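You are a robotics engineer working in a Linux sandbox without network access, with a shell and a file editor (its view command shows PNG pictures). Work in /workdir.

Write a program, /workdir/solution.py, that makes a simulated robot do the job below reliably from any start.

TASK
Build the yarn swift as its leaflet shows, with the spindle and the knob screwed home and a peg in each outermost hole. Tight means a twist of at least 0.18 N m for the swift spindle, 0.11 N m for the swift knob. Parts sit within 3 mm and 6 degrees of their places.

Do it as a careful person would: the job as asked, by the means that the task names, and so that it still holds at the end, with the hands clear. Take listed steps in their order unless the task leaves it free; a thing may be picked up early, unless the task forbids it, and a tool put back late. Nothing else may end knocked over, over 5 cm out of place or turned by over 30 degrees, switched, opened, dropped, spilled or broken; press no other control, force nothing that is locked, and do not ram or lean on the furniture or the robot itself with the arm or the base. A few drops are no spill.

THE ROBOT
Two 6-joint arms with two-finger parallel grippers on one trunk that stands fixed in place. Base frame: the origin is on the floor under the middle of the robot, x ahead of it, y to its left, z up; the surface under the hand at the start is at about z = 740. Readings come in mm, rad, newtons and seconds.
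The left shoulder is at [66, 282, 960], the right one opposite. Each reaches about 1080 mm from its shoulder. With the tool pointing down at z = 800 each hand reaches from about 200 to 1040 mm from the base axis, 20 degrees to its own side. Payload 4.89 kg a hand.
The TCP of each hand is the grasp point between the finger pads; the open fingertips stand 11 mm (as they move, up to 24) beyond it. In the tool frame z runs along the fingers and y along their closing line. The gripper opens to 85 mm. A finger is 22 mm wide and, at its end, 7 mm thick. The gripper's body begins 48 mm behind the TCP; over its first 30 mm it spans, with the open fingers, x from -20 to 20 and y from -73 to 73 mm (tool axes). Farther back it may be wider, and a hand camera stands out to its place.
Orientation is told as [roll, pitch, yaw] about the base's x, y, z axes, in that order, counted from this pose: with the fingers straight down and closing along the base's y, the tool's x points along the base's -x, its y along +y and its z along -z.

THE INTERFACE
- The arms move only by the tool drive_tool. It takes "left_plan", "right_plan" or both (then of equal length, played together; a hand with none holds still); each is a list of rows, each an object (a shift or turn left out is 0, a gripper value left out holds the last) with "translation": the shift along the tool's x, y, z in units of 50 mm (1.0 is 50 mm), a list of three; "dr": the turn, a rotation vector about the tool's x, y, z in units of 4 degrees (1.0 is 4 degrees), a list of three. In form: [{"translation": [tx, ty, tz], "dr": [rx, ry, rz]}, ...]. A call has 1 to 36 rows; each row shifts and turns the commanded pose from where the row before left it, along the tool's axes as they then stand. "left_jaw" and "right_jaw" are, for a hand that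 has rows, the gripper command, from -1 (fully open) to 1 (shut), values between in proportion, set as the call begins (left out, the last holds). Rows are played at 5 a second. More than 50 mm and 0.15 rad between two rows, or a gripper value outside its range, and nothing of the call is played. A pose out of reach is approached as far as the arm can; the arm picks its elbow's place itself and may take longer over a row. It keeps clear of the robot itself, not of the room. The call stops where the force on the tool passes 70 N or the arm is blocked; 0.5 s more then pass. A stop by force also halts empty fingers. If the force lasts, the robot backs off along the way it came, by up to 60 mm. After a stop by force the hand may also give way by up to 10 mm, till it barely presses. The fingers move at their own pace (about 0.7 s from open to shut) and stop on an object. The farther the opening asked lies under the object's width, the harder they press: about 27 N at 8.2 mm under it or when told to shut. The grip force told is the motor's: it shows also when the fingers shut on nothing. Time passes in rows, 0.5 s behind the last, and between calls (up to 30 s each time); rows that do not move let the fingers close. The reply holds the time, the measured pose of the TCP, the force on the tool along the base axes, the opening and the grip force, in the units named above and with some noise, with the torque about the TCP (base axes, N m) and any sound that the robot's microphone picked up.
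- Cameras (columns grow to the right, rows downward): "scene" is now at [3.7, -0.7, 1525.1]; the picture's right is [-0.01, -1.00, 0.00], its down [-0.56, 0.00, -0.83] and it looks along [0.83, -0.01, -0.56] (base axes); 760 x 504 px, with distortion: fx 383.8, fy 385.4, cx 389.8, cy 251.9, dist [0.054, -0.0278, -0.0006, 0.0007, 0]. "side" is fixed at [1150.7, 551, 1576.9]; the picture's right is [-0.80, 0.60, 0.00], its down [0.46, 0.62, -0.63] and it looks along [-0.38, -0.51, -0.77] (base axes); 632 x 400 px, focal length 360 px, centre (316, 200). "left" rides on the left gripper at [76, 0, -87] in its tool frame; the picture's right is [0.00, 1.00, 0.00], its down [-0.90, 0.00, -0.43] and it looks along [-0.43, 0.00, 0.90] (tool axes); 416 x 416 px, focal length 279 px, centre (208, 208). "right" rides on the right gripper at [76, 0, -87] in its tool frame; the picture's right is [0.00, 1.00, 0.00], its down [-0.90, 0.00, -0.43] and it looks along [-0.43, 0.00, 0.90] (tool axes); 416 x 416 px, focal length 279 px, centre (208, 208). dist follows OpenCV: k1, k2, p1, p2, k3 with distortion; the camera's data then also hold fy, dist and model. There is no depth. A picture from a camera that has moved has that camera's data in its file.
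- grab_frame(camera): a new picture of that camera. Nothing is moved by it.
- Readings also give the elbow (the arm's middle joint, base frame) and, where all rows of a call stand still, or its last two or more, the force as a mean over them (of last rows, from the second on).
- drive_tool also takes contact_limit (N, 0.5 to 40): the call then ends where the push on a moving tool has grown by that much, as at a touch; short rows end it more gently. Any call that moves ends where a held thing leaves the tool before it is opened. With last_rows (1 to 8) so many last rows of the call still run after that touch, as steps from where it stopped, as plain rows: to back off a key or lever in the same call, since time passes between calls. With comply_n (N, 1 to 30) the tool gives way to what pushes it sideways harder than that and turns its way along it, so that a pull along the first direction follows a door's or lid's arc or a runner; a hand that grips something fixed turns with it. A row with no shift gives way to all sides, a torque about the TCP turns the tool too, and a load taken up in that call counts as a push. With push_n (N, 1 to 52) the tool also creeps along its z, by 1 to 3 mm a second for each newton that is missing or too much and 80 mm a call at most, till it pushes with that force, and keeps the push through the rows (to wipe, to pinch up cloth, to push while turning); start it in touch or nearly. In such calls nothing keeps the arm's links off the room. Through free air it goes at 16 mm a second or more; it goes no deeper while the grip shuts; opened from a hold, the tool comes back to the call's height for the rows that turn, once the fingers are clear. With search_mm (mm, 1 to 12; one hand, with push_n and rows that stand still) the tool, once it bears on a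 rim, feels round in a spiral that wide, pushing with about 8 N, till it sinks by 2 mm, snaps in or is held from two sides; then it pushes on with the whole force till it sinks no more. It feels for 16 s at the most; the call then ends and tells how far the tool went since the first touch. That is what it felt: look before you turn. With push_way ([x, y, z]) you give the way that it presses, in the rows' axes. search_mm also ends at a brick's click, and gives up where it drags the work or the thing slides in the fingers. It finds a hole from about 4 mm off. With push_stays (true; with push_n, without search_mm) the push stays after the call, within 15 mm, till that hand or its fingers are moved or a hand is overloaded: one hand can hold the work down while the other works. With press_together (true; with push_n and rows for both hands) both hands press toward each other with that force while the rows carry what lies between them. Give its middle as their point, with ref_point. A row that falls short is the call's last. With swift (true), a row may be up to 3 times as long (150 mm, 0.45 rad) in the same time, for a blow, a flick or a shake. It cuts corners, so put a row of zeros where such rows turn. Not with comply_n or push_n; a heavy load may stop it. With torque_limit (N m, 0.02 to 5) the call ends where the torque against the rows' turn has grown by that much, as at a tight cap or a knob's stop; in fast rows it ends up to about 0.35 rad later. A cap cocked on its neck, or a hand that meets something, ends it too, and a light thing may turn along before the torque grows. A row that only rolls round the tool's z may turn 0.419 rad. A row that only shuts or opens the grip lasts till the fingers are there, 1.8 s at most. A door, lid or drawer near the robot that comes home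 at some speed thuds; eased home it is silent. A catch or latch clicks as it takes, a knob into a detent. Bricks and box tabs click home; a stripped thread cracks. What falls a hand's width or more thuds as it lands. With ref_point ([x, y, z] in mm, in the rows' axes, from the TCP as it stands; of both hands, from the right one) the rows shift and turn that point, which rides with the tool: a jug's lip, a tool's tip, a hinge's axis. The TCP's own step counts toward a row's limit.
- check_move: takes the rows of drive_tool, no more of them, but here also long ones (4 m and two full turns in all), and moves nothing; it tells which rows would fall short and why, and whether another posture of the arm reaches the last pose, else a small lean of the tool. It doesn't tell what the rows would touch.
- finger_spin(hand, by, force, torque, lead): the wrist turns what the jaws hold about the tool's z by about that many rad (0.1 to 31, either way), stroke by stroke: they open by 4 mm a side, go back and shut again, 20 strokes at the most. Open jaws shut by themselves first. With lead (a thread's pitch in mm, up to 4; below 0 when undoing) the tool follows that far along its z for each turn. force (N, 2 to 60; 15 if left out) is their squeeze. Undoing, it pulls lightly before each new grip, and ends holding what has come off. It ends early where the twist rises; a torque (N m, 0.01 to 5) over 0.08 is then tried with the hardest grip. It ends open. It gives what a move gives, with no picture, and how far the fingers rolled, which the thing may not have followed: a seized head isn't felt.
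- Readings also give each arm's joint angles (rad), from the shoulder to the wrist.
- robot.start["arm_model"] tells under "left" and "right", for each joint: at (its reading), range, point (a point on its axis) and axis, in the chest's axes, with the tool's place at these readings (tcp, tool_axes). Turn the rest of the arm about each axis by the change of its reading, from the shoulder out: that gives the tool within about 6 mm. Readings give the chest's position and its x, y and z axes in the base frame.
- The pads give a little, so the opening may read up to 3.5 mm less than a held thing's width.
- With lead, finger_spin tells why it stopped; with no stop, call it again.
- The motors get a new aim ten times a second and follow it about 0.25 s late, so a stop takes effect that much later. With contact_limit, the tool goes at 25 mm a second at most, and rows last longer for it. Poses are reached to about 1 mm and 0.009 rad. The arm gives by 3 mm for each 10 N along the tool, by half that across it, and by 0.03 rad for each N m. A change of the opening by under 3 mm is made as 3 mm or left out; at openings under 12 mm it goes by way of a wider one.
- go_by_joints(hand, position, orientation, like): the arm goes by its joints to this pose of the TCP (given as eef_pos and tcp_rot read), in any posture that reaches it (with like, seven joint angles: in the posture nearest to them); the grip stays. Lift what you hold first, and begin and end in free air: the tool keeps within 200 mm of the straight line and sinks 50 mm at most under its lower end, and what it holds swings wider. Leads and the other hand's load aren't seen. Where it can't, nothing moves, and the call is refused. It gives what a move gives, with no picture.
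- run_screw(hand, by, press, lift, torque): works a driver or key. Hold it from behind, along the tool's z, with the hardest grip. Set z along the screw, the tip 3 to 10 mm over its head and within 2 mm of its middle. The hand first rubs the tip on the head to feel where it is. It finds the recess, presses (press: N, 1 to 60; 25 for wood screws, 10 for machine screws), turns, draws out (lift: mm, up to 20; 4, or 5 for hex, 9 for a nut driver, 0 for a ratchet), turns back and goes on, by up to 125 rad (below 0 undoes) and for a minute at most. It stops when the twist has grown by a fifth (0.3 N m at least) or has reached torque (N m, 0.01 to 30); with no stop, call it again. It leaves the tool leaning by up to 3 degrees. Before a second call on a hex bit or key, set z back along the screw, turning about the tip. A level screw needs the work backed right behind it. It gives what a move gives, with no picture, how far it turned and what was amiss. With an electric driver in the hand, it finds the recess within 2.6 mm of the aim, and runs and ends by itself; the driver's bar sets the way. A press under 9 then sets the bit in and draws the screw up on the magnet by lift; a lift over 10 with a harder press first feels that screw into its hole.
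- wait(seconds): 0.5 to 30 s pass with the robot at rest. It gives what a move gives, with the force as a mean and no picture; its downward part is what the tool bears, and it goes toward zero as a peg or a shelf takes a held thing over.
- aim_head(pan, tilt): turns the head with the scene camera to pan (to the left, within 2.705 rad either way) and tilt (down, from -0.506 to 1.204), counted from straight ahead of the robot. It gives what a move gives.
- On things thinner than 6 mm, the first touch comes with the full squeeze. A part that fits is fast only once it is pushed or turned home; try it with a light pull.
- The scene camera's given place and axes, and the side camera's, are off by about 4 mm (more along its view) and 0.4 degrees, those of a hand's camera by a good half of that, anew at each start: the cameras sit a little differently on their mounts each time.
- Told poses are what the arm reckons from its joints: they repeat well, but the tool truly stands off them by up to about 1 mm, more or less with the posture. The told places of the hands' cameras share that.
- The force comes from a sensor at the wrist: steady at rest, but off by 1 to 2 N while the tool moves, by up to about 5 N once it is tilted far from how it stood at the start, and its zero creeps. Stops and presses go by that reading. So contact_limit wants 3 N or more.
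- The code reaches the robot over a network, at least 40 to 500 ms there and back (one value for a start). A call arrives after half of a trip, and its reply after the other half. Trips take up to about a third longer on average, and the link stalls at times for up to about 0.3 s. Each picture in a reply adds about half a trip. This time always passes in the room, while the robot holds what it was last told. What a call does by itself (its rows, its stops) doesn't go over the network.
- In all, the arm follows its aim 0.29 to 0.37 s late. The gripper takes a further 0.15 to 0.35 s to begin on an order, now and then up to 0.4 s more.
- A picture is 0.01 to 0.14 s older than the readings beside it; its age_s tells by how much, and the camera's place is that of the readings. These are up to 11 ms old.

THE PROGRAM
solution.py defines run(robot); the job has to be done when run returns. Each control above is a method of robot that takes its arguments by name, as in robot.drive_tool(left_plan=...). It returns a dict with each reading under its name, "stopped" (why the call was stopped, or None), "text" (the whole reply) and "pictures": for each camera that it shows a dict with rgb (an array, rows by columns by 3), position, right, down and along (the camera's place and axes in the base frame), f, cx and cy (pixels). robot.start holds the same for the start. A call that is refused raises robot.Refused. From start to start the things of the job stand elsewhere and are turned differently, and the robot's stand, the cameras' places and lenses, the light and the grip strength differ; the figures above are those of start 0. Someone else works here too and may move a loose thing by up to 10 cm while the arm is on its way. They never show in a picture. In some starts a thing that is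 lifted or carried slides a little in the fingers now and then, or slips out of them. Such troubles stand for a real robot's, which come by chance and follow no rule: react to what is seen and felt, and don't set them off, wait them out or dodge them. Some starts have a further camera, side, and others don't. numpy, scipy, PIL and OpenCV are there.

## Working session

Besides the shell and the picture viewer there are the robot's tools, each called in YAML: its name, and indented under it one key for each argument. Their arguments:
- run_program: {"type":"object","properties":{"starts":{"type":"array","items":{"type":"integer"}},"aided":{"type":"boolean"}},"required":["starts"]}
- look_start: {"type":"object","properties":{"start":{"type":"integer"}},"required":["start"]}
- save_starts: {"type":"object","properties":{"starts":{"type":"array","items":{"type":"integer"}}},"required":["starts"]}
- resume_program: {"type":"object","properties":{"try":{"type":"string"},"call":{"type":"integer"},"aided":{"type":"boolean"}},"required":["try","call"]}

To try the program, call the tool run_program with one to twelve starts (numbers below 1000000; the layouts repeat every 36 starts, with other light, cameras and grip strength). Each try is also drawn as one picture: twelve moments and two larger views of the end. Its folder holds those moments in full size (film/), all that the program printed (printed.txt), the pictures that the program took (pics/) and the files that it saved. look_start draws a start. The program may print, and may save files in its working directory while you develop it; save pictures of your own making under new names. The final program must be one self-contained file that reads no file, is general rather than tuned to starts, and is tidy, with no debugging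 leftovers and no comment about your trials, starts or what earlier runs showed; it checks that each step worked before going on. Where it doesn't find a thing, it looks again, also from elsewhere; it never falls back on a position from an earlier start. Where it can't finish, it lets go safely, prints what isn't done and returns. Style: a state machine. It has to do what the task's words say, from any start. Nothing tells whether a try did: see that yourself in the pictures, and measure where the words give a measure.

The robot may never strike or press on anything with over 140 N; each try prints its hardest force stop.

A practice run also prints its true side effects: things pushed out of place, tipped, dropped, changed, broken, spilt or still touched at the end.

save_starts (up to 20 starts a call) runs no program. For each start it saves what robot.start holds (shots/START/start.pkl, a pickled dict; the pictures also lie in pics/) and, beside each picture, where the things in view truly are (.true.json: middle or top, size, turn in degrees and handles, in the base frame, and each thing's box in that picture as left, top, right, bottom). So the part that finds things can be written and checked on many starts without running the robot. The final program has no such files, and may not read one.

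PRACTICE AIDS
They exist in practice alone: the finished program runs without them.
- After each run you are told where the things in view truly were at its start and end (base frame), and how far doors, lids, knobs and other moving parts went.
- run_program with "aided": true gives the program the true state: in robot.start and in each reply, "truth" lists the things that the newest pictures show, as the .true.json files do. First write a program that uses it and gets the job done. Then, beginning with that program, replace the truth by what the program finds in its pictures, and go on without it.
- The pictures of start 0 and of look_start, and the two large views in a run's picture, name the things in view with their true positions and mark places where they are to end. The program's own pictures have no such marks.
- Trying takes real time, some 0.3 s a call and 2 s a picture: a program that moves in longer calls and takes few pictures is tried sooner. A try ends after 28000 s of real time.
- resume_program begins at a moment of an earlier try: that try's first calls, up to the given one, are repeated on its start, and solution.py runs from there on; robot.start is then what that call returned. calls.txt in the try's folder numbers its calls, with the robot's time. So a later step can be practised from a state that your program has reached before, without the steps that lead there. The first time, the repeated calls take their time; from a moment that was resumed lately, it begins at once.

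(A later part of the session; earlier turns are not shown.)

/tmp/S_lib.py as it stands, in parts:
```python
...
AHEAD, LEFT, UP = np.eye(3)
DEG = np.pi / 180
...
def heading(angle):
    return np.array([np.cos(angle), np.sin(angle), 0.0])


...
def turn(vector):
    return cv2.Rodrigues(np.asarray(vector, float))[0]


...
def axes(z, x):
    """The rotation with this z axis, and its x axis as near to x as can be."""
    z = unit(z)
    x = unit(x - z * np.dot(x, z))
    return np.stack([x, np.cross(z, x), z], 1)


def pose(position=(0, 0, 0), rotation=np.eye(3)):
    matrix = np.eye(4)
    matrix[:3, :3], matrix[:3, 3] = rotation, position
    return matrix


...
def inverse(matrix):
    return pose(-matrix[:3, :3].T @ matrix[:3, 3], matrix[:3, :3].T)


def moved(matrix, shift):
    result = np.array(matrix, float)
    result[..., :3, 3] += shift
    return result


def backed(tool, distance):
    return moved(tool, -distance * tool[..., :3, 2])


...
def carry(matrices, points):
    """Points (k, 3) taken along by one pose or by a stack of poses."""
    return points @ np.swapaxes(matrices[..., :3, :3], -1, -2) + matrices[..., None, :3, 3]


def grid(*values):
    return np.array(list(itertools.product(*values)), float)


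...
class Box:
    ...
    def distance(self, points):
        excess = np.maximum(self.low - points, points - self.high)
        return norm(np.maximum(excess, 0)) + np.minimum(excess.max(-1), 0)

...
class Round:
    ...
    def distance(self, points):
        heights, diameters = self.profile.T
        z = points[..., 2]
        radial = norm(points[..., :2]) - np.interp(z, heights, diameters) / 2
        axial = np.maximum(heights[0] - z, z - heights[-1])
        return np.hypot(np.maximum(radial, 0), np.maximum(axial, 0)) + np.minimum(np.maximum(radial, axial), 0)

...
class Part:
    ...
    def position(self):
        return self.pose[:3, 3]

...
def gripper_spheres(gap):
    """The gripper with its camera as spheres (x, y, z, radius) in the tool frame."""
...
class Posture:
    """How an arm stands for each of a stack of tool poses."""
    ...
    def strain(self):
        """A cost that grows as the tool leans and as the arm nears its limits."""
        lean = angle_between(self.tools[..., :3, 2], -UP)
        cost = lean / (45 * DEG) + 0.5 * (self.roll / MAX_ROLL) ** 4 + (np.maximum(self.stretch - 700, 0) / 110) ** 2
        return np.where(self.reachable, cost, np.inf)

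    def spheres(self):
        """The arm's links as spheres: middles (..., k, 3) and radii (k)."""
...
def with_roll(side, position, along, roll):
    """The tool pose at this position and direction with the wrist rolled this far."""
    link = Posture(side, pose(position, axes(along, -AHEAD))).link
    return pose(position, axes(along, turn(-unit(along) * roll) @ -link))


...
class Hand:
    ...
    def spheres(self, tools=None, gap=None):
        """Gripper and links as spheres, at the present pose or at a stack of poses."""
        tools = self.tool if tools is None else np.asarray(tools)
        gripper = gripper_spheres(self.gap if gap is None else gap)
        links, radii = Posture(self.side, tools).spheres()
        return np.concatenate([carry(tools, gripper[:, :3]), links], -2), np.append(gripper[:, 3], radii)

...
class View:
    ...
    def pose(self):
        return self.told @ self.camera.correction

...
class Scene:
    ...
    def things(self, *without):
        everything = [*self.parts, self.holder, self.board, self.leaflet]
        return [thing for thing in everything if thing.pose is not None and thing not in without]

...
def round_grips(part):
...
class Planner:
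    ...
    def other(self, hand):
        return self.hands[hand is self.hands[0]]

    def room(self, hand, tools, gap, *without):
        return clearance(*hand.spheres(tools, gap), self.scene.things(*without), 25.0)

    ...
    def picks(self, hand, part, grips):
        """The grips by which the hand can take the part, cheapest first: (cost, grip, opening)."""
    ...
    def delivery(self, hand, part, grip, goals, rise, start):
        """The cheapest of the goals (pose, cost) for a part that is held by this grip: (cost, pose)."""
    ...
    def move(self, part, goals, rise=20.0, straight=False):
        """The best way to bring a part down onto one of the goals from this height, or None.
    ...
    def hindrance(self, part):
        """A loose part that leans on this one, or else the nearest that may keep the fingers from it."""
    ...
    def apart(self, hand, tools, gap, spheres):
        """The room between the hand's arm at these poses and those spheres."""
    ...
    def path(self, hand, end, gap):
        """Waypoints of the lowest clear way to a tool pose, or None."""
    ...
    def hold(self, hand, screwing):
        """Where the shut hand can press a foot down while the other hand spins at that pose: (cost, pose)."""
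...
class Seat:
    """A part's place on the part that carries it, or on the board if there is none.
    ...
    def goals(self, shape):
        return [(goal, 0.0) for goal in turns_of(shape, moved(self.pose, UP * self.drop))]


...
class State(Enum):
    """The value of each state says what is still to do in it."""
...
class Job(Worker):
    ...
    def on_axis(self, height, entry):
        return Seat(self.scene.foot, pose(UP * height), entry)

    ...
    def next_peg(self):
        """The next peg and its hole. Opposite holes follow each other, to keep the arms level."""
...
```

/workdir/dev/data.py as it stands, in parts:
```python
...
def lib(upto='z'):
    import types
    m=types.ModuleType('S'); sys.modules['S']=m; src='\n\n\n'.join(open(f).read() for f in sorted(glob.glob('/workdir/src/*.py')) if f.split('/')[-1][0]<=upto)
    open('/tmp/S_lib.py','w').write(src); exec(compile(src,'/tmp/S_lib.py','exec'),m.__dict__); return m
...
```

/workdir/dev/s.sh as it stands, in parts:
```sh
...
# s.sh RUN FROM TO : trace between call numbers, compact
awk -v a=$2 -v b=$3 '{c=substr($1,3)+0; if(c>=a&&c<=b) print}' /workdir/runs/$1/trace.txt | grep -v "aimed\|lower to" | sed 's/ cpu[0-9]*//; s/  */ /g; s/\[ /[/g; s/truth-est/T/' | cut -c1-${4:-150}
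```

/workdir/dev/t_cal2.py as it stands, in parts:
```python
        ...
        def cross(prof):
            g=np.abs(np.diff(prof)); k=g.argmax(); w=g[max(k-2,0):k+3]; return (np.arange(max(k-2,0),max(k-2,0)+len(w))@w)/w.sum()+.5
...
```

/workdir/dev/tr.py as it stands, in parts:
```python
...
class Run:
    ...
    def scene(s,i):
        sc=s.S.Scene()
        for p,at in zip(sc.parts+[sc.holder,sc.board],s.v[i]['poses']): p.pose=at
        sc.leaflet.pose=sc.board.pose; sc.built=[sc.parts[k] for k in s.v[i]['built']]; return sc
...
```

```bash
cd /workdir && cat >> dev/tr.py <<'E'
def worker(S,run,snap):
    """a Job object in the state of a snapshot, without a robot"""
    class R: pass
    r=R(); r.start={}
    for h,(t,a,g) in zip(('left','right'),snap['tools']):
        r.start[h+'_eef_pos']=t[:3,3]; r.start[h+'_finger_gap']=g; r.start[h+'_tcp_rot']=S.Rotation.from_matrix(t[:3,:3]@S.TOOL_DOWN).as_euler('xyz')
    j=S.Job(r); sc=j.scene; al=sc.parts+[sc.holder,sc.board,sc.leaflet]
    for p,at in zip(al,snap['poses']): p.pose=at
    sc.built=[al[i] for i in snap['built']]; sc.site=snap['site']; j.state=S.State[snap['state']]
    for i,(c,o,e,d,st) in snap['seats'].items(): j.seats[al[i]]=S.Seat(None if c is None else al[c],o,e,d)
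    return j
E
python - <<'E'
import sys; sys.path.insert(0,'dev')
from data import *; from tr import *
S=lib(); np.set_printoptions(precision=0,suppress=True,linewidth=160)
for name in ('020_start0','020_start13','020_start27','020_start19','019_start4'):
  r=Run(S,name)
  for st in ('TIGHTEN_SPINDLE','TIGHTEN_KNOB'):
    sn=[s for s in r.snaps if s['state']==st][0]; j=worker(S,r,sn); sc=j.scene
    part=sc.knob if 'KNOB' in st else sc.spindle; depth=6 if 'KNOB' in st else 24
    for h in j.hands:
        tool=S.with_roll(h.side,np.append(sc.foot.position[:2],part.position[2]-depth+24),-S.UP,0.)
        o=j.planner.other(h); c,p=j.planner.hold(o,tool)
        if not np.isfinite(c): print(name,st,o.name,'none'); continue
        P=S.Posture(o.side,p); m,rad=P.spheres()
        print(name,st,'holder',o.name,'c%.1f'%c,'tot %.1f'%(c+S.Posture(h.side,S.backed(tool,45)).strain()),p[:3,3],'along',p[:3,2]*100,'elbow',m[5],'fore end',m[13],'link',P.link*100,'st %.0f'%P.stretch)
E
```

```text
020_start0 TIGHTEN_SPINDLE holder right c1.3 tot 1.3 [644.   3. 792.] along [ 49.  50. -71.] elbow [ 348. -321. 1256.] fore end [ 497. -270.  897.] link [71. 24. 67.] st 466
020_start0 TIGHTEN_SPINDLE holder left c1.4 tot 1.5 [643. 162. 792.] along [ 51. -50. -71.] elbow [ 336.  417. 1283.] fore end [441. 417. 905.] link [81. -1. 58.] st 385
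020_start0 TIGHTEN_KNOB holder right c3.1 tot 3.1 [774.  -9. 784.] along [ 69.  58. -44.] elbow [ 427. -331. 1155.] fore end [ 593. -291.  802.] link [47. 11. 88.] st 571
020_start0 TIGHTEN_KNOB holder left c3.2 tot 3.4 [631.  34. 784.] along [ 58. -69. -44.] elbow [ 409.  352. 1192.] fore end [463. 341. 804.] link [ 52. -10.  85.] st 439
020_start13 TIGHTEN_SPINDLE holder right c1.3 tot 1.3 [663. 127. 792.] along [ 49.  51. -71.] elbow [ 354. -255. 1218.] fore end [ 547. -148.  894.] link [63. 35. 69.] st 561
020_start13 TIGHTEN_SPINDLE holder left c1.5 tot inf [647. 274. 790.] along [ 82.   2. -57.] elbow [ 381.  407. 1238.] fore end [397. 406. 847.] link [57. -2. 82.] st 356
020_start13 TIGHTEN_KNOB holder right c3.0 tot 3.0 [645. 256. 784.] along [ 56.  70. -44.] elbow [ 374. -184. 1122.] fore end [554. -49. 800.] link [36. 27. 89.] st 638
020_start13 TIGHTEN_KNOB holder left c3.3 tot inf [643. 151. 784.] along [ 79. -43. -44.] elbow [ 413.  392. 1195.] fore end [416. 392. 803.] link [47. -4. 88.] st 390
020_start27 TIGHTEN_SPINDLE holder right c1.4 tot 1.4 [677. 112. 791.] along [ 68.  18. -71.] elbow [ 340. -219. 1209.] fore end [530. -83. 894.] link [59. 43. 68.] st 582
020_start27 TIGHTEN_SPINDLE holder left c1.5 tot inf [677. 112. 791.] along [ 68.  18. -71.] elbow [ 339.  293. 1254.] fore end [495. 223. 901.] link [ 72. -33.  61.] st 481
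020_start27 TIGHTEN_KNOB holder right c3.0 tot 3.0 [782.  36. 782.] along [ 89.  16. -44.] elbow [ 405. -239. 1130.] fore end [ 590. -143.  798.] link [40. 21. 89.] st 619
020_start27 TIGHTEN_KNOB holder left c3.3 tot inf [729. 231. 783.] along [ 84.  31. -44.] elbow [ 410.  326. 1182.] fore end [510. 299. 803.] link [ 50. -13.  86.] st 492
020_start19 TIGHTEN_SPINDLE holder right c1.4 tot 1.4 [627.  96. 792.] along [ 71.  -1. -71.] elbow [ 312. -203. 1224.] fore end [483. -55. 904.] link [61. 52. 60.] st 562
020_start19 TIGHTEN_SPINDLE holder left c1.3 tot 1.5 [627.  96. 792.] along [ 71.  -1. -71.] elbow [ 329.  302. 1267.] fore end [443. 251. 896.] link [ 67. -30.  68.] st 424
020_start19 TIGHTEN_KNOB holder right c3.2 tot 3.2 [708. -13. 785.] along [ 87.  21. -44.] elbow [ 393. -260. 1170.] fore end [ 514. -202.  802.] link [40. 19. 89.] st 528
020_start19 TIGHTEN_KNOB holder left c3.1 tot 3.4 [707.  -6. 785.] along [ 89. -11. -44.] elbow [ 384.  235. 1164.] fore end [517. 159. 803.] link [ 41. -23.  88.] st 549
019_start4 TIGHTEN_SPINDLE holder right c1.4 tot 1.4 [629.  -8. 792.] along [ 71.   1. -71.] elbow [ 321. -255. 1252.] fore end [ 465. -165.  899.] link [64. 41. 65.] st 483
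019_start4 TIGHTEN_SPINDLE holder left c1.4 tot 1.4 [629.  -8. 792.] along [ 71.   1. -71.] elbow [ 319.  245. 1248.] fore end [469. 144. 900.] link [ 64. -43.  63.] st 497
019_start4 TIGHTEN_KNOB holder right c3.2 tot 3.3 [ 714. -107.  784.] along [ 89.  -7. -44.] elbow [ 396. -278. 1178.] fore end [ 505. -232.  804.] link [45. 19. 87.] st 507
019_start4 TIGHTEN_KNOB holder left c3.1 tot 3.1 [712.  95. 782.] along [ 90.   9. -43.] elbow [ 395.  267. 1173.] fore end [506. 217. 800.] link [ 44. -20.  87.] st 516
```

View /workdir/runs/020_start13/film.png

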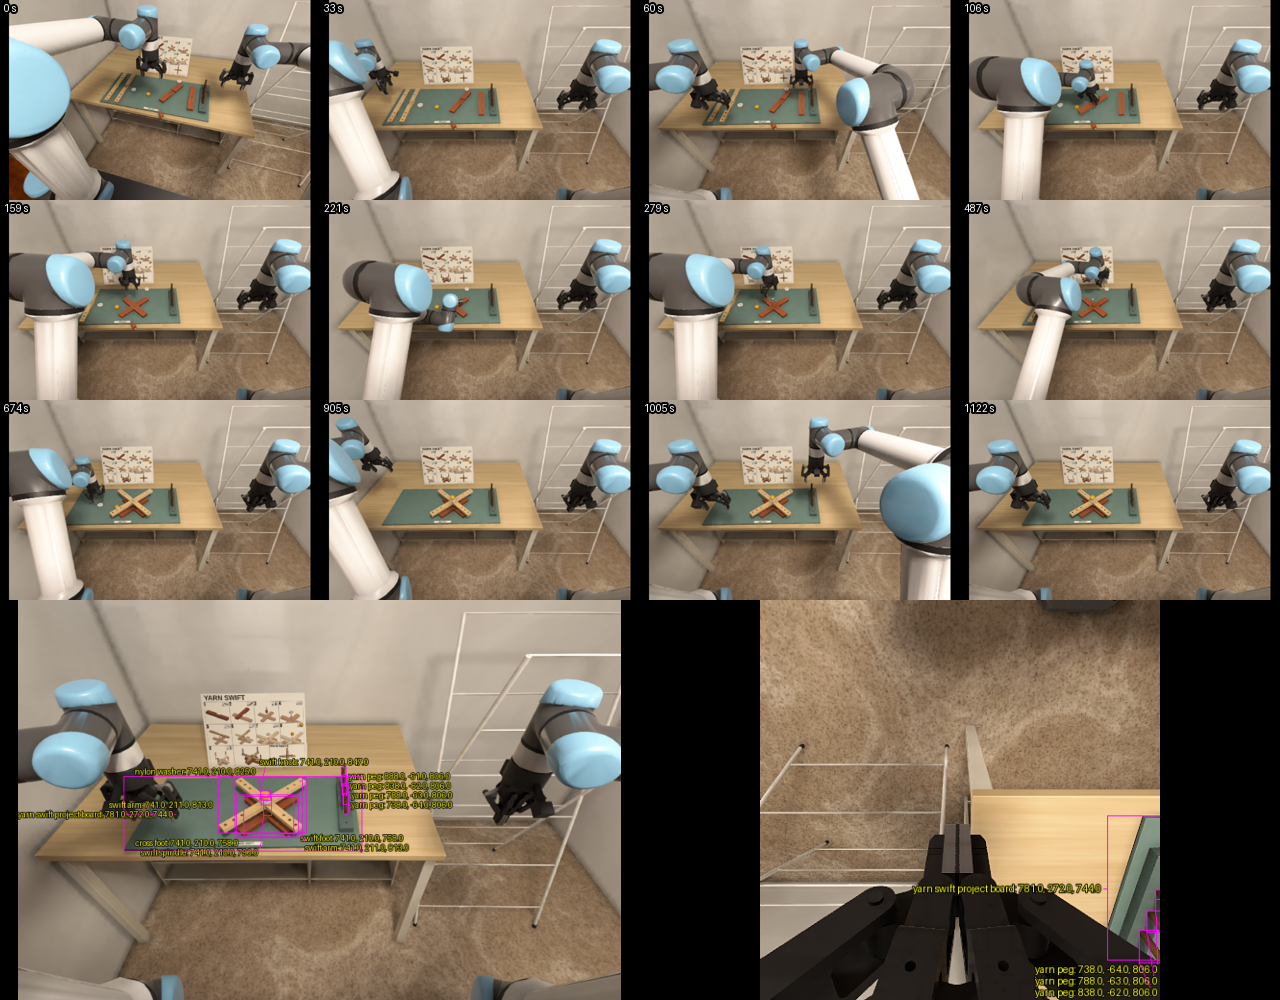

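```bash
cd /workdir && grep -il "strokes\|rolled" runs/0*/printed.txt | head; grep -ih "rolled" runs/01[0-6]*/printed.txt | cut -c1-330 | head -12; cat dev/base.py | head -60
```

```text
runs/010_start0/printed.txt
runs/012_start0/printed.txt
runs/015_start0/printed.txt
spin{'by': 12, 'lead': 1.0, 'torque': 0.24} r [745.1, 127.9, 805.4] [  0.   -0.3 -97. ] F [0.3, -0.4, -0.1] M [0.06, 0.05, 0.0] gap 44.5 0.0 t 128.0 fingers rolled: 12.008 | strokes: 5
spin{'by': 12, 'lead': 1.0, 'torque': 0.24} r [744.9, 127.3, 804.5] [ -0.5   0.  -64.6] F [-0.1, -0.6, -0.1] M [0.09, -0.02, -0.01] gap 44.1 0.1 t 180.2 fingers rolled: 12.008 | strokes: 5
spin{'by': 12, 'lead': 1.0, 'torque': 0.24} r [744.0, 128.2, 803.9] [ -0.7   0.4 -31.8] F [0.2, -0.5, 0.6] M [0.08, 0.04, -0.01] gap 44.1 0.0 t 232.0 fingers rolled: 12.008 | strokes: 5
spin{'by': 12, 'lead': 1.0, 'torque': 0.24} r [745.1, 128.6, 803.3] [  -0.2   -0.1 -122.3] F [0.1, -0.1, 0.1] M [0.02, 0.03, -0.02] gap 44.1 0.0 t 296.5 fingers rolled: 10.996 | strokes: 9
spin{'by': 20, 'lead': 1.0, 'torque': 0.24} r [744.4, 127.6, 800.0] [ 0.   0.8 30.7] F [0.0, -0.2, 0.2] M [0.03, 0.01, -0.02] gap 44.1 0.0 t 249.0 fingers rolled: 10.489 | strokes: 6 | stopped: the twist at the wrist rose to the torque asked for
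 l [737.6, 249.7, 787.7] [-45.5  -1.3   1.4] F [-5.0, -1.9, 14.1] M [-0.01, 0.02, 0.11] gap 0.0 21.5 t 249.0 fingers rolled: 10.489 | strokes: 6 | stopped: the twist at the wrist rose to the torque asked for
dict_keys(['stopped', 'text', 'time', 'left_eef_pos', 'left_tcp_rot', 'left_wrist_force', 'left_mean force', 'left_still pressing with', 'left_wrist_torque', 'left_finger_gap', 'left_gripper_force', 'left_joint angles', 'left_elbow', 'right_eef_pos', 'right_tcp_rot', 'right_wrist_force', 'right_mean force', 'right_wrist_torque',
spin{'by': 3, 'lead': 1.0, 'torque': 0.3} r [743.8, 127.5, 799.9] [ 0.   0.8 28.4] F [0.1, -0.1, 0.0] M [0.02, 0.01, -0.01] gap 43.1 0.0 t 262.4 fingers rolled: 0.0 | strokes: 2 | stopped: the twist at the wrist rose to the torque asked for
spin{'by': 3, 'lead': 1.0, 'torque': 0.4} r [741.5, 127.5, 800.8] [-0.1  0.3 -5.9] F [0.3, -0.2, 0.9] M [0.04, 0.04, -0.01] gap 43.1 0.0 t 288.6 fingers rolled: 2.618 | strokes: 4 | stopped: the twist at the wrist rose to the torque asked for
spin{'by': 15, 'lead': 1.25, 'torque': 0.16} l [743.9, 126.5, 863.6] [  -0.5   -0.2 -139.7] F [-0.3, -0.1, 0.6] M [0.01, -0.03, -0.02] gap 46.7 0.0 t 426.7 fingers rolled: 14.992 | strokes: 6
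spin{'by': 15, 'lead': 1.25, 'torque': 0.16} l [744.2, 127.2, 862.5] [  0.    0.9 -99.1] F [-0.4, 0.2, -0.2] M [-0.03, -0.04, -0.01] gap 46.0 0.1 t 492.7 fingers rolled: 14.992 | strokes: 6
spin{'by': 15, 'lead': 1.25, 'torque': 0.16} l [744.8, 126.3, 863.0] [ 1.4  0.3 -5.6] F [-0.4, 0.1, 0.5] M [-0.02, -0.05, 0.01] gap 46.4 0.0 t 541.5 fingers rolled: 7.348 | strokes: 5 | stopped: the twist at the wrist rose to the torque asked for
import numpy as np, cv2, pickle
from scipy.spatial.transform import Rotation as Rot
np.set_printoptions(precision=2, suppress=True, linewidth=160)
R0=np.diag([-1.,1,-1])
def Rz(a): return Rot.from_euler('z',a).as_matrix()
def Ry(a): return Rot.from_euler('y',a).as_matrix()
def Rx(a): return Rot.from_euler('x',a).as_matrix()
def rpy2R(r): return Rot.from_euler('xyz',r).as_matrix()@R0
def R2rpy(R): return Rot.from_matrix(R@R0.T).as_euler('xyz')
D=np.radians

def tip(g): return float(np.interp(g,[0,15,30,45,60,85],[24.6,25,24.3,22.5,19.4,11.5]))
def DOWN(yaw): return Rz(D(yaw))@R0
class Bot:
    def __init__(s,robot):
        s.r=robot; s.last=robot.start; s.truth=robot.start.get('truth'); s.q=False
        if 'left_eef_pos' not in s.last: s.up(robot.wait(seconds=0.5))
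        s.cmd={h:s.pose(h) for h in('left','right')}
    def up(s,rep):
        if 'left_eef_pos' in rep: s.last=rep
        if rep.get('truth'): s.truth=rep['truth']
        return rep
    def T(s,name,near=None):
        s.up(s.r.grab_frame(camera='scene'))
        L=[t for t in s.truth if t['name']==name]
        if near is not None: L.sort(key=lambda t:np.linalg.norm(np.array(t['centre'][:2])-near[:2]))
        return np.array(L[0]['centre']),L[0]['yaw'],L[0]['tilt']
    def tell(s,*names):
        s.up(s.r.grab_frame(camera='scene'))
        print('  TRUTH',[(t['name'],t['centre'],t['yaw'],t['tilt']) for t in s.truth if any(n in t['name'] for n in names)])
    def pose(s,h): return np.array(s.last[h+'_eef_pos'],float), rpy2R(s.last[h+'_tcp_rot'])
    def sync(s,h,hard):
        p,R=s.pose(h); c,C=s.cmd[h]
        if hard: s.cmd[h]=(p,R); return
        rv=Rot.from_matrix(C@R.T).as_rotvec()
        s.cmd[h]=(p+np.clip(c-p,-.7,.7),Rot.from_rotvec(np.clip(rv,-.006,.006)).as_matrix()@R)
    def rows(s,h,p,R,step=45,turn=0.14):
        p0,Ra=s.cmd[h]
        rv=Rot.from_matrix(Ra.T@R).as_rotvec(); d=np.array(p,float)-p0
        n=max(1,int(np.ceil(max(np.linalg.norm(d)/step,np.linalg.norm(rv)/turn))))
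        return [{'translation':list(map(float,(Ra@Rot.from_rotvec(rv*i/n).as_matrix()).T@d/n/50)),'dr':list(map(float,rv/n/D(4)))} for i in range(n)]
    def say(s,h,what,rep):
        if s.q: return
        L=s.last; extra=[l for l in rep['text'].split('\n') if not l.startswith(('left_','right_','chest','head','time','left joints','right joints'))]
        print(what,h[0],L[h+'_eef_pos'],np.round(np.degrees(L[h+'_tcp_rot']),1),'F',L[h+'_wrist_force'],'M',L[h+'_wrist_torque'],'gap',L[h+'_finger_gap'],L[h+'_gripper_force'],'t',L['time'],' | '.join(extra).replace('; the commanded pose now lies on the row\'s line, as far along as the tool got','').replace('the force on the tool changed by as much as was asked','TOUCH'))
    def move(s,h,p,R=None,step=45,turn=0.14,jaw=None,say=False,**kw):
        if R is None: R=s.cmd[h][1]
        rows=s.rows(h,p,R,step,turn)
        if jaw is not None: kw[h+'_jaw']=float(1-2*jaw/85)
        for i in range(0,len(rows),36):
            rep=s.up(s.r.drive_tool(**{h+'_plan':rows[i:i+36]},**kw))
            if rep['stopped']: break
        s.cmd[h]=(np.array(p,float),R); err=np.linalg.norm(s.pose(h)[0]-p)
        s.sync(h,bool(rep['stopped']) or 'push_n' in kw or 'comply_n' in kw)
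        if say or rep['stopped'] or err>2 or len(kw)>(jaw is not None): s.say(h,'move',rep)
        return rep
    def by(s,h,d,**kw): return s.move(h,s.cmd[h][0]+d,**kw)
    def still(s,h,n,**kw):
        rep=s.up(s.r.drive_tool(**{h+'_plan':[{}]*n},**kw)); s.sync(h,True); s.say(h,'still%s'%kw,rep); return rep
    def spin(s,h,**kw):
```

```bash
cd /workdir && cat > /tmp/h.py <<'E'
import sys; sys.path.insert(0,'dev')
from data import *; from tr import *
S=lib(); np.set_printoptions(precision=0,suppress=True,linewidth=160)
globals().update({k:v for k,v in S.__dict__.items() if not k.startswith('__')})
for name in ('020_start0','020_start13'):
    r=Run(S,name); sn=[s for s in r.snaps if s['state']=='TIGHTEN_KNOB'][0]; j=worker(S,r,sn); sc=j.scene; self=j.planner
    screwing=with_roll(1,np.append(sc.foot.position[:2],sc.knob.position[2]-6+24),-UP,0.); hand=j.hands[1]
    foot, tools, tip = sc.foot.pose, [], gripper_spheres(0.0); tip = tip[tip[:, 3] == 0, :3]
    G=grid(range(4), (30,45,60,75,90,105,-30,-45,-60,-75,-90,-105), (35,45,52,58), range(4),(103,111))
    for quarter, azimuth, lean, roll,rad in G:
            outward = foot[:3, :3] @ heading(quarter * np.pi / 2)
            away = turn(UP * azimuth * DEG) @ outward
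            along = -away * np.sin(lean * DEG) - UP * np.cos(lean * DEG)
            rotation = axes(along, away) @ turn(UP * roll * np.pi / 2)
            heights = tip @ rotation[2]
            lowest = tip[heights < heights.min() + 0.1].mean(0)
            spot = foot[:3, 3] + rad * outward + 12 * np.sin(azimuth * DEG) * np.cross(UP, outward) + 9 * UP
            tools.append(pose(spot - rotation @ lowest, rotation))
    tools=np.array(tools); ok=Posture(hand.side, tools).reachable & Posture(hand.side, backed(tools, 70)).reachable; tools=tools[ok]; G=G[ok]
    spinning = self.other(hand).spheres([screwing @ pose(rotation=turn(UP * i * np.pi / 6)) for i in range(12)], 50)
    spinning = spinning[0].reshape(-1, 3), np.tile(spinning[1], 12)
    ways = np.stack([backed(moved(tools, 5 * UP), back) for back in (-4, 10, 25, 45, 70)], 1)
    a=self.room(hand, ways, 0.0, sc.foot, sc.cross_foot).min(-1); b=self.apart(hand, tools, 0.0, spinning); z=Posture(hand.side,tools).spheres()[0][:,13,2]
    for lean in (35,45,52,58):
        I=np.flatnonzero(G[:,2]==lean); I=I[np.argsort(-np.minimum(a,b)[I])][:4]
        for i in I: print(name,G[i],'room %.0f apart %.0f forearm z %.0f'%(a[i],b[i],z[i]))
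E
python /tmp/h.py
```

```text
020_start0 [  2. -90.  35.   2. 111.] room -4 apart 12 forearm z 939
020_start0 [  2. -90.  35.   0. 111.] room -4 apart 25 forearm z 939
020_start0 [  1. -90.  35.   2. 111.] room -4 apart 12 forearm z 982
020_start0 [  1. -90.  35.   0. 111.] room -4 apart 25 forearm z 982
020_start0 [  2. -90.  45.   1. 111.] room 1 apart 33 forearm z 895
020_start0 [  2. -90.  45.   3. 111.] room 1 apart 41 forearm z 895
020_start0 [  1. -90.  45.   3. 111.] room 1 apart 42 forearm z 952
020_start0 [  2. -90.  45.   1. 103.] room 1 apart 31 forearm z 895
020_start0 [  2. -90.  52.   1. 111.] room 5 apart 47 forearm z 863
020_start0 [  2. -90.  52.   3. 111.] room 5 apart 50 forearm z 863
020_start0 [  1. -90.  52.   3. 111.] room 5 apart 50 forearm z 930
020_start0 [  2. -90.  52.   1. 103.] room 5 apart 43 forearm z 862
020_start0 [  1. -90.  58.   3. 111.] room 6 apart 57 forearm z 909
020_start0 [  2. -90.  58.   3. 111.] room 6 apart 57 forearm z 833
020_start0 [  1. -90.  58.   3. 103.] room 6 apart 51 forearm z 910
020_start0 [  2. -90.  58.   3. 103.] room 6 apart 51 forearm z 833
020_start13 [  0.  90.  35.   0. 111.] room -4 apart 22 forearm z 934
020_start13 [  0.  90.  35.   0. 103.] room -4 apart 18 forearm z 934
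020_start13 [  1.  90.  35.   0. 111.] room -4 apart 22 forearm z 1019
020_start13 [  1.  90.  35.   2. 111.] room -4 apart 11 forearm z 1019
020_start13 [  0.  90.  45.   3. 111.] room 2 apart 32 forearm z 890
020_start13 [  0.  90.  45.   1. 111.] room 2 apart 41 forearm z 890
020_start13 [  0.  90.  45.   3. 103.] room 2 apart 31 forearm z 890
020_start13 [  0.  90.  45.   1. 103.] room 2 apart 36 forearm z 890
020_start13 [  0.  90.  52.   3. 111.] room 6 apart 47 forearm z 858
020_start13 [  0.  90.  52.   1. 111.] room 6 apart 49 forearm z 858
020_start13 [  0.  90.  52.   3. 103.] room 6 apart 42 forearm z 858
020_start13 [  0.  90.  52.   1. 103.] room 6 apart 42 forearm z 858
020_start13 [  0.  90.  58.   1. 111.] room 6 apart 55 forearm z 829
020_start13 [  0.  90.  58.   1. 103.] room 6 apart 49 forearm z 829
020_start13 [  1.  90.  58.   1. 111.] room 6 apart 55 forearm z 976
020_start13 [  0.  75.  58.   1. 111.] room 6 apart 66 forearm z 830
```

```bash
cd /workdir && cat >> /tmp/h.py <<'E'
for i in np.flatnonzero((G[:,2]==45)&(abs(G[:,1])==90)&(G[:,4]==103)&(G[:,0]==0)):
    pts,rad=hand.spheres(ways[i],0.0)
    best=min(((p.distance(pts)-rad).min(),p.name,np.unravel_index((p.distance(pts)-rad).argmin(),pts.shape[:2])) for p in sc.things(sc.foot,sc.cross_foot))
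    g=gripper_spheres(0.0); k=best[2][1]
    print(G[i],'%.1f'%best[0],best[1],best[2][0],g[k] if k<len(g) else k-len(g), carry(inverse(sc.foot.pose),pts[best[2]][None]),'apart %.0f'%b[i])
print([ (p.name,p.position) for p in sc.built])
E
python /tmp/h.py | tail -9
```

```text
020_start13 [  0.  90.  52.   1. 103.] room 6 apart 42 forearm z 858
020_start13 [  0.  90.  58.   1. 111.] room 6 apart 55 forearm z 829
020_start13 [  0.  90.  58.   1. 103.] room 6 apart 49 forearm z 829
020_start13 [  1.  90.  58.   1. 111.] room 6 apart 55 forearm z 976
020_start13 [  0.  75.  58.   1. 111.] room 6 apart 66 forearm z 830
[  0.  90.  45.   0. 103.] 0.4 arm 2 [-11.  -7.  25.   0.] [[96. 14. 47.]] apart 35
[  0.  90.  45.   1. 103.] 1.8 arm 0 [-11.  14.  -5.   0.] [[92. 16. 47.]] apart 36
[  0.  90.  45.   3. 103.] 1.8 arm 0 [ 11. -14.  -5.   0.] [[92. 16. 47.]] apart 31
[('swift foot', array([739., 208., 758.])), ('cross foot', array([739., 208., 758.])), ('spindle', array([740., 208., 797.])), ('washer', array([740., 208., 801.])), ('arm', array([740., 208., 813.])), ('arm', array([740., 208., 813.])), ('washer', array([740., 208., 825.])), ('knob', array([740., 208., 848.]))]
```

```bash
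cd /workdir && T(){ awk "/$2/{f=1} f" runs/020_start$1/trace.txt | sed 's/ cpu[0-9]*//; s/  */ /g; s/\[ /[/g; s/truth-est/T/' | grep -v "survey\|aimed" | cut -c1-170 | head -$3; }; T 1 "== KNOB" 40; echo; T 2 "== TIGHTEN_SP" 32
```

```text
[c363 v94 t878] == KNOB
[c369 v97 t890] located knob [591.4 -74.3 757. ] tilt91.3 yaw-83.9 | T [2.6 -0.7 -2. ] tilt90 yaw-84.0
[c369 v97 t890] put aside knob
[c369 v97 t890] pick knob left lean91 cost4.5 open48 grip [-2. 0. 18.] goal [664.3 175.4 764.9] tilt90.0 yaw-90.0
[c375 v98 t908] picked gap 30.8
[c377 v99 t913] grip change [3.7 0.1 -4. ] [0. -3.3 -0.2] score 0.80 | T [5.4 0.3 -5.1] tilt91 yaw-93.0
[c381 v99 t920] lower to 758.9: touched True z 770.3
[c381 v99 t920] SETBACK something is under the knob
[c384 v100 t923] grip change [0.2 -0. -0.1] [0. -0. -0.] score 0.77 | T [5. 0.6 -5.5] tilt87 yaw-82.0
[c386 v100 t927] lower to 758.9: touched True z 770.4
[c389 v101 t931] grip change [-0.1 -0.2 -0. ] [0. 0.1 0. ] score 0.74 | T [5.3 0.7 -5.6] tilt88 yaw-83.0
[c391 v101 t934] lower to 758.9: touched True z 770.1
[c394 v102 t938] grip change [1.3 -0. -2.3] [0. -0.4 -0. ] score 0.81 | T [5.9 0.8 -7.5] tilt87 yaw-82.0
[c396 v102 t942] lower to 758.9: touched True z 772.6
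[c398 v102 t947] lower to 740.0: touched True z 772.4
[c420 v110 t980] swift 0.83 [739.7 59.5 758.1] tilt0.2 yaw-12.4 | T [1.3 -0.5 -0.1] tilt0 yaw167.0 armyaw-12.4
[c420 v110 t980] == KNOB
[c428 v113 t1001] located knob [667. 177.8 766.5] tilt93.0 yaw-84.5 | T [3. -0.8 -2.5] tilt90 yaw-90.0
[c428 v113 t1001] put aside knob
[c428 v113 t1001] pick knob left lean93 cost4.1 open48 grip [-2. 0. 17.9] goal [664.3 175.4 764.9] tilt90.0 yaw-90.0
[c434 v114 t1020] picked gap 30.8
[c436 v115 t1021] grip change [3.4 -0.3 -3. ] [-0. -0.9 0.1] score 0.74 | T [5.1 0.2 -5.4] tilt90 yaw-87.0
[c439 v115 t1026] lower to 758.9: touched True z 769.9
[c439 v115 t1026] SETBACK something is under the knob
[c442 v116 t1030] grip change [-0.4 0.2 -0.1] [0. 0.3 -0. ] score 0.74 | T [4.9 -0. -5.1] tilt89 yaw-83.0
[c444 v116 t1034] lower to 758.9: touched True z 769.6
[c465 v124 t1063] swift 0.82 [739.8 59.6 757.8] tilt0.2 yaw-12.4 | T [1.2 0.4 0.2] tilt180 yaw77.0 armyaw-12.5
[c465 v124 t1063] == KNOB
[c472 v127 t1083] located knob [666.8 175. 765.9] tilt89.8 yaw-90.5 | T [2.2 0. -1.9] tilt90 yaw-89.0
[c472 v127 t1083] put aside knob
[c472 v127 t1083] pick knob left lean90 cost3.9 open48 grip [-2. 0. 15.] goal [664.3 175.4 764.9] tilt90.0 yaw-90.0
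[c478 v128 t1101] picked gap 30.8
[c480 v129 t1102] grip change [3.1 0. -2.9] [-0. -1.2 -0. ] score 0.72 | T [5.8 0. -4.5] tilt91 yaw-94.0
[c483 v129 t1107] lower to 758.9: touched True z 769.1
[c492 v132 t1126] located knob [666.5 176.1 766.5] tilt92.1 yaw-92.4 | T [2.5 -0.1 -2.5] tilt90 yaw-91.0
[c492 v132 t1126] put aside knob
[c492 v132 t1126] pick knob left lean92 cost3.9 open48 grip [-2. 0. 18.] goal [664.3 175.4 764.9] tilt90.0 yaw-90.0
[c498 v133 t1144] picked gap 30.8
[c500 v134 t1145] grip change [3.5 -0.1 -3.8] [0. -3.5 0.1] score 0.80 | T [5.4 -0.5 -5.8] tilt91 yaw-95.0
[c502 v134 t1149] lower to 758.9: touched True z 770.7

[c134 v44 t277] == TIGHTEN_SPINDLE
[c140 v44 t297] pressing right [757.5 85.3 791.3] tilt134.3 yaw-136.0 off [-0. -0.3 -0.8]
[c143 v45 t302] swift 0.67 [839.1 163.4 758. ] tilt0.1 yaw134.0 | T [-2.1 0.6 -0. ] tilt0 yaw134.0
[c146 v45 t376] spin {'hand': 'left', 'by': 28, 'lead': 1.0, 'torque': 0.27} -> None 18.326 z 803.5
[c147 v45 t442] spin {'hand': 'left', 'by': 20, 'lead': 1.0, 'torque': 0.27} -> None 15.708 z 801.8
[c148 v45 t466] spin {'hand': 'left', 'by': 14, 'lead': 1.0, 'torque': 0.27} -> the twist at the wrist rose to the torque asked for 0.663 z 800.5
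[c159 v48 t490] swift 0.49 [837.7 164.3 758.3] tilt0.1 yaw133.2 | T [-0.7 -0.3 -0.3] tilt0 yaw133.0
[c159 v48 t490] height_in_seat spindle 3.0 | T [-0.8 -0.2 -8.3] tilt0 yaw49.0
[c159 v48 t490] SETBACK the spindle is not screwed home
[c180 v56 t521] swift 0.74 [838.3 163.1 758.7] tilt0.1 yaw133.0 | T [-1.3 0.9 -0.7] tilt0 yaw133.0
[c185 v58 t533] swift 0.55 [838.2 163.4 758.8] tilt0.1 yaw134.0 | T [-1.2 0.6 -0.8] tilt0 yaw133.0
[c185 v58 t533] height_in_seat spindle -3.3 | T [-1.3 0.7 -7.3] tilt0 yaw49.0
[c185 v58 t533] == TIGHTEN_SPINDLE
[c192 v58 t555] pressing right [757. 84.6 791.4] tilt134.5 yaw-135.9 off [-0.3 -0.5 -1.5]
[c194 v59 t558] swift 0.62 [839.6 163.6 758.9] tilt0.1 yaw133.4 | T [-2.6 0.4 -0.9] tilt0 yaw133.0
[c197 v59 t632] spin {'hand': 'left', 'by': -12.566370614359172, 'lead': -1.0, 'torque': 0.5} -> None -12.566 z 805.6
[c198 v59 t696] spin {'hand': 'left', 'by': 28, 'lead': 1.0, 'torque': 0.27} -> the twist at the wrist rose to the torque asked for 12.06 z 805.7
[c209 v62 t721] swift 0.58 [837.4 164.6 759.3] tilt0.2 yaw133.6 | T [-0.4 -0.6 -1.3] tilt0 yaw133.0
[c209 v62 t721] height_in_seat spindle 1.7 | T [-0.5 -0.4 -4.5] tilt0 yaw43.0
[c209 v62 t721] == LOWER_WASHER
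[c213 v64 t730] located washer [856.9 266.1 756.4] tilt2.2 yaw149.2 | T [0.1 -0.1 -3.4] tilt0 yaw119.0
[c213 v64 t730] pick washer left lean2 cost1.0 open52 grip [0. 0. 21.] goal [837.5 164.4 802.3] tilt0.2 yaw133.6
[c219 v65 t746] picked gap 35.2
[c223 v67 t751] grip change [0. 0.3 -0. ] [0.1 0.1 -0. ] score 0.67 | T [-0.1 0.6 -3.9] tilt1 yaw102.0
[c223 v67 t751] swift 0.63 [837.8 164.1 759.4] tilt0.2 yaw133.9 | T [-0.8 -0.1 -1.4] tilt0 yaw133.0
[c227 v67 t758] lower to 840.4: touched False z 841.1
[c228 v67 t763] lower to 801.4: touched True z 804.8
[c235 v69 t774] swift 0.69 [838.2 163.9 759.7] tilt0.2 yaw133.7 | T [-1.2 0.1 -1.7] tilt0 yaw133.0
[c235 v69 t774] height_in_seat washer 1.6 | T [0.2 0. -1.4] tilt0 yaw102.0
[c235 v69 t774] == LOWER_ARM
[c239 v71 t781] located arm [850.8 327.1 761.5] tilt0.8 yaw-0.7 | T [0.2 -0.1 -4.5] tilt0 yaw-1.0
[c239 v71 t781] pick arm left lean0 cost0.7 open46 grip [0. 0. 18.7] goal [838.2 163.7 814.7] tilt0.2 yaw-46.3
```

```bash
cd /workdir && T(){ awk "/$2/{f=1} f" runs/020_start$1/trace.txt | sed 's/ cpu[0-9]*//; s/  */ /g; s/\[ /[/g; s/truth-est/T/' | grep -v "survey\|aimed\|put aside\|picked" | cut -c1-170 | head -$3; }; T 3 "== SPINDLE" 18; echo; T 19 "== PEGS" 62 | grep -v "lower to"
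```

```text
[c85 v31 t175] == SPINDLE
[c91 v34 t191] located spindle [815.3 -426.9 754.2] tilt90.8 yaw101.9 | T [0.7 0.9 0.8] tilt90 yaw-80.0
[c91 v34 t191] pick spindle right lean-91 cost2.3 open46 grip [-14.5 0. 18.5] goal [726.3 -153.9 763.8] tilt90.0 yaw90.0
[c99 v36 t215] grip change [0.2 -0.4 -0. ] [-0. -0.3 -0.2] score 0.85 | T [0.4 0.6 1. ] tilt90 yaw-88.0
[c102 v36 t222] lower to 757.8: touched True z 763.7
[c111 v39 t242] located spindle [727.4 -152.5 762.6] tilt90.6 yaw91.9 | T [0.6 0.5 0.4] tilt90 yaw-90.0
[c111 v39 t242] pick spindle right lean-90 cost1.3 open46 grip [-14.5 0. 18.2] goal [726.3 -153.9 763.8] tilt90.0 yaw90.0
[c119 v41 t262] grip change [0.5 -0. -0.2] [-0. -0.1 -0.1] score 0.87 | T [0.9 0.2 0.8] tilt90 yaw-89.0
[c121 v41 t267] lower to 757.8: touched True z 763.2
[c130 v44 t287] located spindle [726.8 -154.9 762.6] tilt91.1 yaw94.4 | T [0.2 0.9 0.4] tilt90 yaw-90.0
[c130 v44 t287] pick spindle right lean-91 cost1.2 open46 grip [-14.5 0. 18.5] goal [726.3 -153.9 763.8] tilt90.0 yaw90.0
[c138 v46 t308] grip change [0.3 -0.1 -0.2] [-0. -0.4 -0.2] score 0.83 | T [0.6 -0.2 0.2] tilt90 yaw-88.0
[c140 v46 t312] lower to 757.8: touched True z 763.2
[c149 v49 t333] located spindle [726.9 -154. 762.7] tilt90.8 yaw92.7 | T [0.1 0. 0.3] tilt90 yaw-91.0
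[c149 v49 t333] pick spindle right lean-90 cost1.2 open46 grip [-14.5 0. 18.2] goal [726.3 -153.9 763.8] tilt90.0 yaw90.0
[c157 v51 t354] grip change [0.2 -0.1 -0.1] [0. -1. -0.1] score 0.82 | T [0.5 0.7 0.2] tilt89 yaw-85.0
[c159 v51 t359] lower to 757.8: touched True z 763.2
[c168 v54 t379] located spindle [726.4 -154.7 762.6] tilt91.1 yaw96.3 | T [0.6 0.7 0.4] tilt90 yaw-90.0

[c300 v85 t948] == PEGS
[c300 v85 t948] align by 5.4
[c311 v87 t972] swift 0.90 [740.6 94.5 758.3] tilt0.1 yaw88.7 | T [-0.6 1.5 -0.3] tilt0 yaw-91.0 armyaw88.8
[c317 v89 t985] located peg [732.7 -210.6 806.2] tilt0.0 yaw143.0 | T [-0.7 -0.4 -0.2] tilt0 yaw-91.0
[c317 v89 t985] pick peg left lean-8 cost1.0 open30 grip [1.7 0. 22.7] goal [743.7 249.3 856.8] tilt0.1 yaw178.8
[c328 v92 t1015] grip change [1. -1.3 -0. ] [-0.1 -0.2 0. ] score 0.78 | T [-0.5 1. -0. ] tilt0 yaw-56.0
[c328 v92 t1015] swift 0.80 [740.2 94.2 758.4] tilt0.1 yaw89.3 | T [-0.2 1.8 -0.4] tilt0 yaw-91.0 armyaw88.8
[c338 v94 t1033] swift 0.79 [739.9 93.9 758.4] tilt0.1 yaw89.1 | T [0.1 2.1 -0.4] tilt0 yaw-91.0 armyaw88.8
[c338 v94 t1033] height_in_seat peg 0.2 | T [-0.3 0.9 -0.9] tilt0 yaw-56.0
[c338 v94 t1033] == PEGS
[c344 v96 t1049] located peg [882.5 -214.1 806.3] tilt0.1 yaw178.8 | T [-0.5 0.1 -0.3] tilt0 yaw-91.0
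[c344 v96 t1049] pick peg right lean0 cost0.2 open30 grip [0. 0. 12.8] goal [736.4 -61.1 857. ] tilt0.0 yaw-166.2
[c351 v97 t1066] STOP stopped in row 8 (right hand): the held thing left the tool; the commanded pose is now the measured one
[c351 v97 t1066] SETBACK the peg slipped out of the fingers
[c371 v105 t1092] swift 0.85 [740.3 94.7 758.9] tilt0.0 yaw89.1 | T [-0.3 1.3 -0.9] tilt0 yaw-91.0 armyaw88.9
[c371 v105 t1092] == PEGS
[c375 v107 t1102] located peg [782.6 -211.8 806.3] tilt0.1 yaw-42.6 | T [-0.6 -0.2 -0.3] tilt0 yaw-91.0
[c375 v107 t1102] pick peg right lean0 cost0.0 open30 grip [0. 0. 22.8] goal [736.9 -60.4 857.4] tilt0.0 yaw-31.1
[c385 v110 t1122] grip change [0.2 0.4 -0. ] [0.1 0.1 -0. ] score 0.75 | T [-0.1 -0.6 -0. ] tilt0 yaw-80.0
[c385 v110 t1122] swift 0.84 [740. 95.5 758.8] tilt0.1 yaw89.4 | T [0. 0.5 -0.8] tilt0 yaw-91.0 armyaw88.7
[c395 v112 t1140] swift 0.78 [740.3 95.3 758.7] tilt0.1 yaw89.5 | T [-0.3 0.7 -0.7] tilt0 yaw-91.0 armyaw88.9
[c395 v112 t1140] height_in_seat peg -1.5 | T [0.8 -0.4 -1.2] tilt0 yaw-80.0
[c395 v112 t1140] == PEGS
[c399 v114 t1148] located peg [832.6 -212.8 806.1] tilt0.0 yaw-150.8 | T [-0.6 -0.2 -0.1] tilt0 yaw-91.0
[c399 v114 t1148] pick peg right lean0 cost0.0 open30 grip [0. 0. 22.8] goal [585.1 98. 857.1] tilt0.1 yaw-121.1
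[c409 v117 t1169] grip change [-0. -0.3 0. ] [-0.1 -0.1 0. ] score 0.58 | T [-0.3 -0.2 0.9] tilt0 yaw-61.0
[c409 v117 t1169] swift 0.79 [740.3 95.4 758.6] tilt0.1 yaw88.6 | T [-0.3 0.6 -0.6] tilt0 yaw-91.0 armyaw88.9
[c419 v119 t1188] swift 0.80 [740.3 95.3 758.6] tilt0.1 yaw88.7 | T [-0.3 0.7 -0.6] tilt0 yaw-91.0 armyaw88.9
[c419 v119 t1188] height_in_seat peg -1.3 | T [-0. 0.8 -0.9] tilt0 yaw-62.0
[c419 v119 t1188] == PEGS
[c423 v121 t1197] located peg [878.3 -76.1 755.4] tilt90.3 yaw-42.2 | T [-0.3 0.1 0.6] tilt90 yaw-42.0
[c423 v121 t1197] pick peg right lean-90 cost2.6 open30 grip [0. 0. 23.8] goal [825.8 -58.8 756.6] tilt90.0 yaw-30.0
[c431 v123 t1214] grip change [-0.1 0.1 0. ] [0. 0.2 -0.2] score 0.92 | T [-0.5 -0.2 0.5] tilt90 yaw-30.0
[c440 v125 t1231] located peg [825.7 -58.2 755.7] tilt89.9 yaw149.8 | T [-0.7 -0.8 0.3] tilt90 yaw-30.0
[c440 v125 t1231] pick peg right lean-90 cost2.2 open30 grip [12. 0. 23.8] goal [825.8 -58.8 756.6] tilt90.0 yaw150.0
[c448 v127 t1250] grip change [-0.1 0.2 -0. ] [0. -0.1 -0.1] score 0.95 | T [-0.3 0.1 0.6] tilt90 yaw-30.0
[c457 v129 t1267] located peg [825.7 -58.4 755.6] tilt89.8 yaw-28.9 | T [-0.7 -0.6 0.4] tilt90 yaw-30.0
[c457 v129 t1267] pick peg right lean-90 cost2.2 open30 grip [12. 0. 23.8] goal [825.8 -58.8 756.6] tilt90.0 yaw-30.0
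[c465 v131 t1286] grip change [0.4 0.2 0.1] [0. 0.2 -0.1] score 0.95 | T [0.4 0.1 0.4] tilt90 yaw145.0
[c474 v133 t1303] located peg [822.5 -56.8 755.8] tilt89.9 yaw-30.1 | T [-0.5 -0.2 0.2] tilt90 yaw150.0
[c474 v133 t1303] pick peg right lean-90 cost2.0 open30 grip [12. 0. 23.8] goal [825.8 -58.8 756.6] tilt90.0 yaw-30.0
[c482 v135 t1322] grip change [0.1 0.1 0.1] [0. 0.4 -0.2] score 0.95 | T [0.6 -0.1 0.3] tilt90 yaw150.0
[c491 v137 t1339] located peg [826.2 -58.5 755.6] tilt89.9 yaw-30.4 | T [-0.2 -0.5 0.4] tilt90 yaw150.0
[c491 v137 t1339] pick peg right lean-90 cost2.2 open30 grip [12. 0. 23.8] goal [724. -136.6 756.6] tilt90.0 yaw-90.0
[c499 v139 t1362] grip change [-0.3 0.2 0.1] [0. 0.6 0.1] score 0.94 | T [0. 0.1 0.7] tilt90 yaw91.0
[c504 v139 t1370] SETBACK no grip was found for the peg
[c524 v147 t1396] swift 0.86 [740.3 94.6 758.8] tilt0.1 yaw88.7 | T [-0.3 1.4 -0.8] tilt0 yaw-91.0 armyaw89.1
[c524 v147 t1396] == PEGS
[c528 v149 t1405] located peg [724.7 -141.9 756.2] tilt90.2 yaw-90.3 | T [-0.7 -0.1 -0.2] tilt90 yaw-90.0
[c528 v149 t1405] pick peg right lean-90 cost1.8 open30 grip [12. 0. 23.8] goal [724. -136.6 756.6] tilt90.0 yaw-90.0
[c535 v150 t1424] SETBACK the fingers did not get the peg right
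```

```bash
cd /workdir && cat > /tmp/h.py <<'E'
import sys,time; sys.path.insert(0,'dev')
from data import *; from tr import *
S=lib(); np.set_printoptions(precision=1,suppress=True,linewidth=160)
globals().update({k:v for k,v in S.__dict__.items() if not k.startswith('__')})
def test(name,state,k,vi,getps):
    r=Run(S,name); sn=[s for s in r.snaps if s['state']==state][k]; j=worker(S,r,sn); sc=j.scene
    part,seat=getps(j); part.pose=r.v[vi]['poses'][sc.parts.index(part)]
    print(name,part.position,'axis',part.axis,'seat',seat.pose[:3,3],'holder',sc.holder.position, j.planner.hindrance(part)[1])
    t=time.time(); G=round_grips(part); print('grips',len(G),time.time()-t); goals=seat.goals(part.shape)
    G=[g for g in G if any(goal[2, :3] @ g.at[2, :3] < -0.66 for goal, _ in goals)]; print(len(G),{round(g.lean/DEG) for g in G})
    for h in j.hands:
        P=list(itertools.islice(j.planner.picks(h,part,G),50)); print(h.name,len(P))
        for c,cr,g,o in P[:4]: print('  %.1f %.1f'%(c,cr),g.at[:3,3],j.planner.delivery(h,part,g,goals,seat.entry+25,0)[0])
    t=time.time(); m=j.planner.move(part,goals,seat.entry+25); print(m and m.cost,time.time()-t)
test('020_start3','SPINDLE',0,39,lambda j:(j.scene.spindle,j.on_axis(44.5,9)))
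test('020_start19','PEGS',4,125,lambda j:j.next_peg())
test('020_start19','PEGS',4,149,lambda j:j.next_peg())
E
python /tmp/h.py
```

```text
020_start3 [ 727.4 -152.5  762.6] axis [ 1. -0. -0.] seat [714.7   6.9 802.5] holder [ 788.3 -248.1  760. ] 290.53921770243693
grips 1584 0.20847511291503906
72 {-45, 45}
left 0
right 0
None 0.2932474613189697
020_start19 [825.7 -58.2 755.7] axis [0.5 0.9 0. ] seat [894.8  92.1 857.2] holder [ 782.9 -212.3  760. ] inf
grips 1512 0.1847691535949707
216 {-45, 45}
left 0
right 0
None 0.34001922607421875
020_start19 [ 724.7 -141.9  756.2] axis [ 1.  0. -0.] seat [894.8  92.1 857.2] holder [ 782.9 -212.3  760. ] inf
grips 1512 0.18143248558044434
216 {-45, 45}
left 0
right 0
None 0.25801801681518555
```

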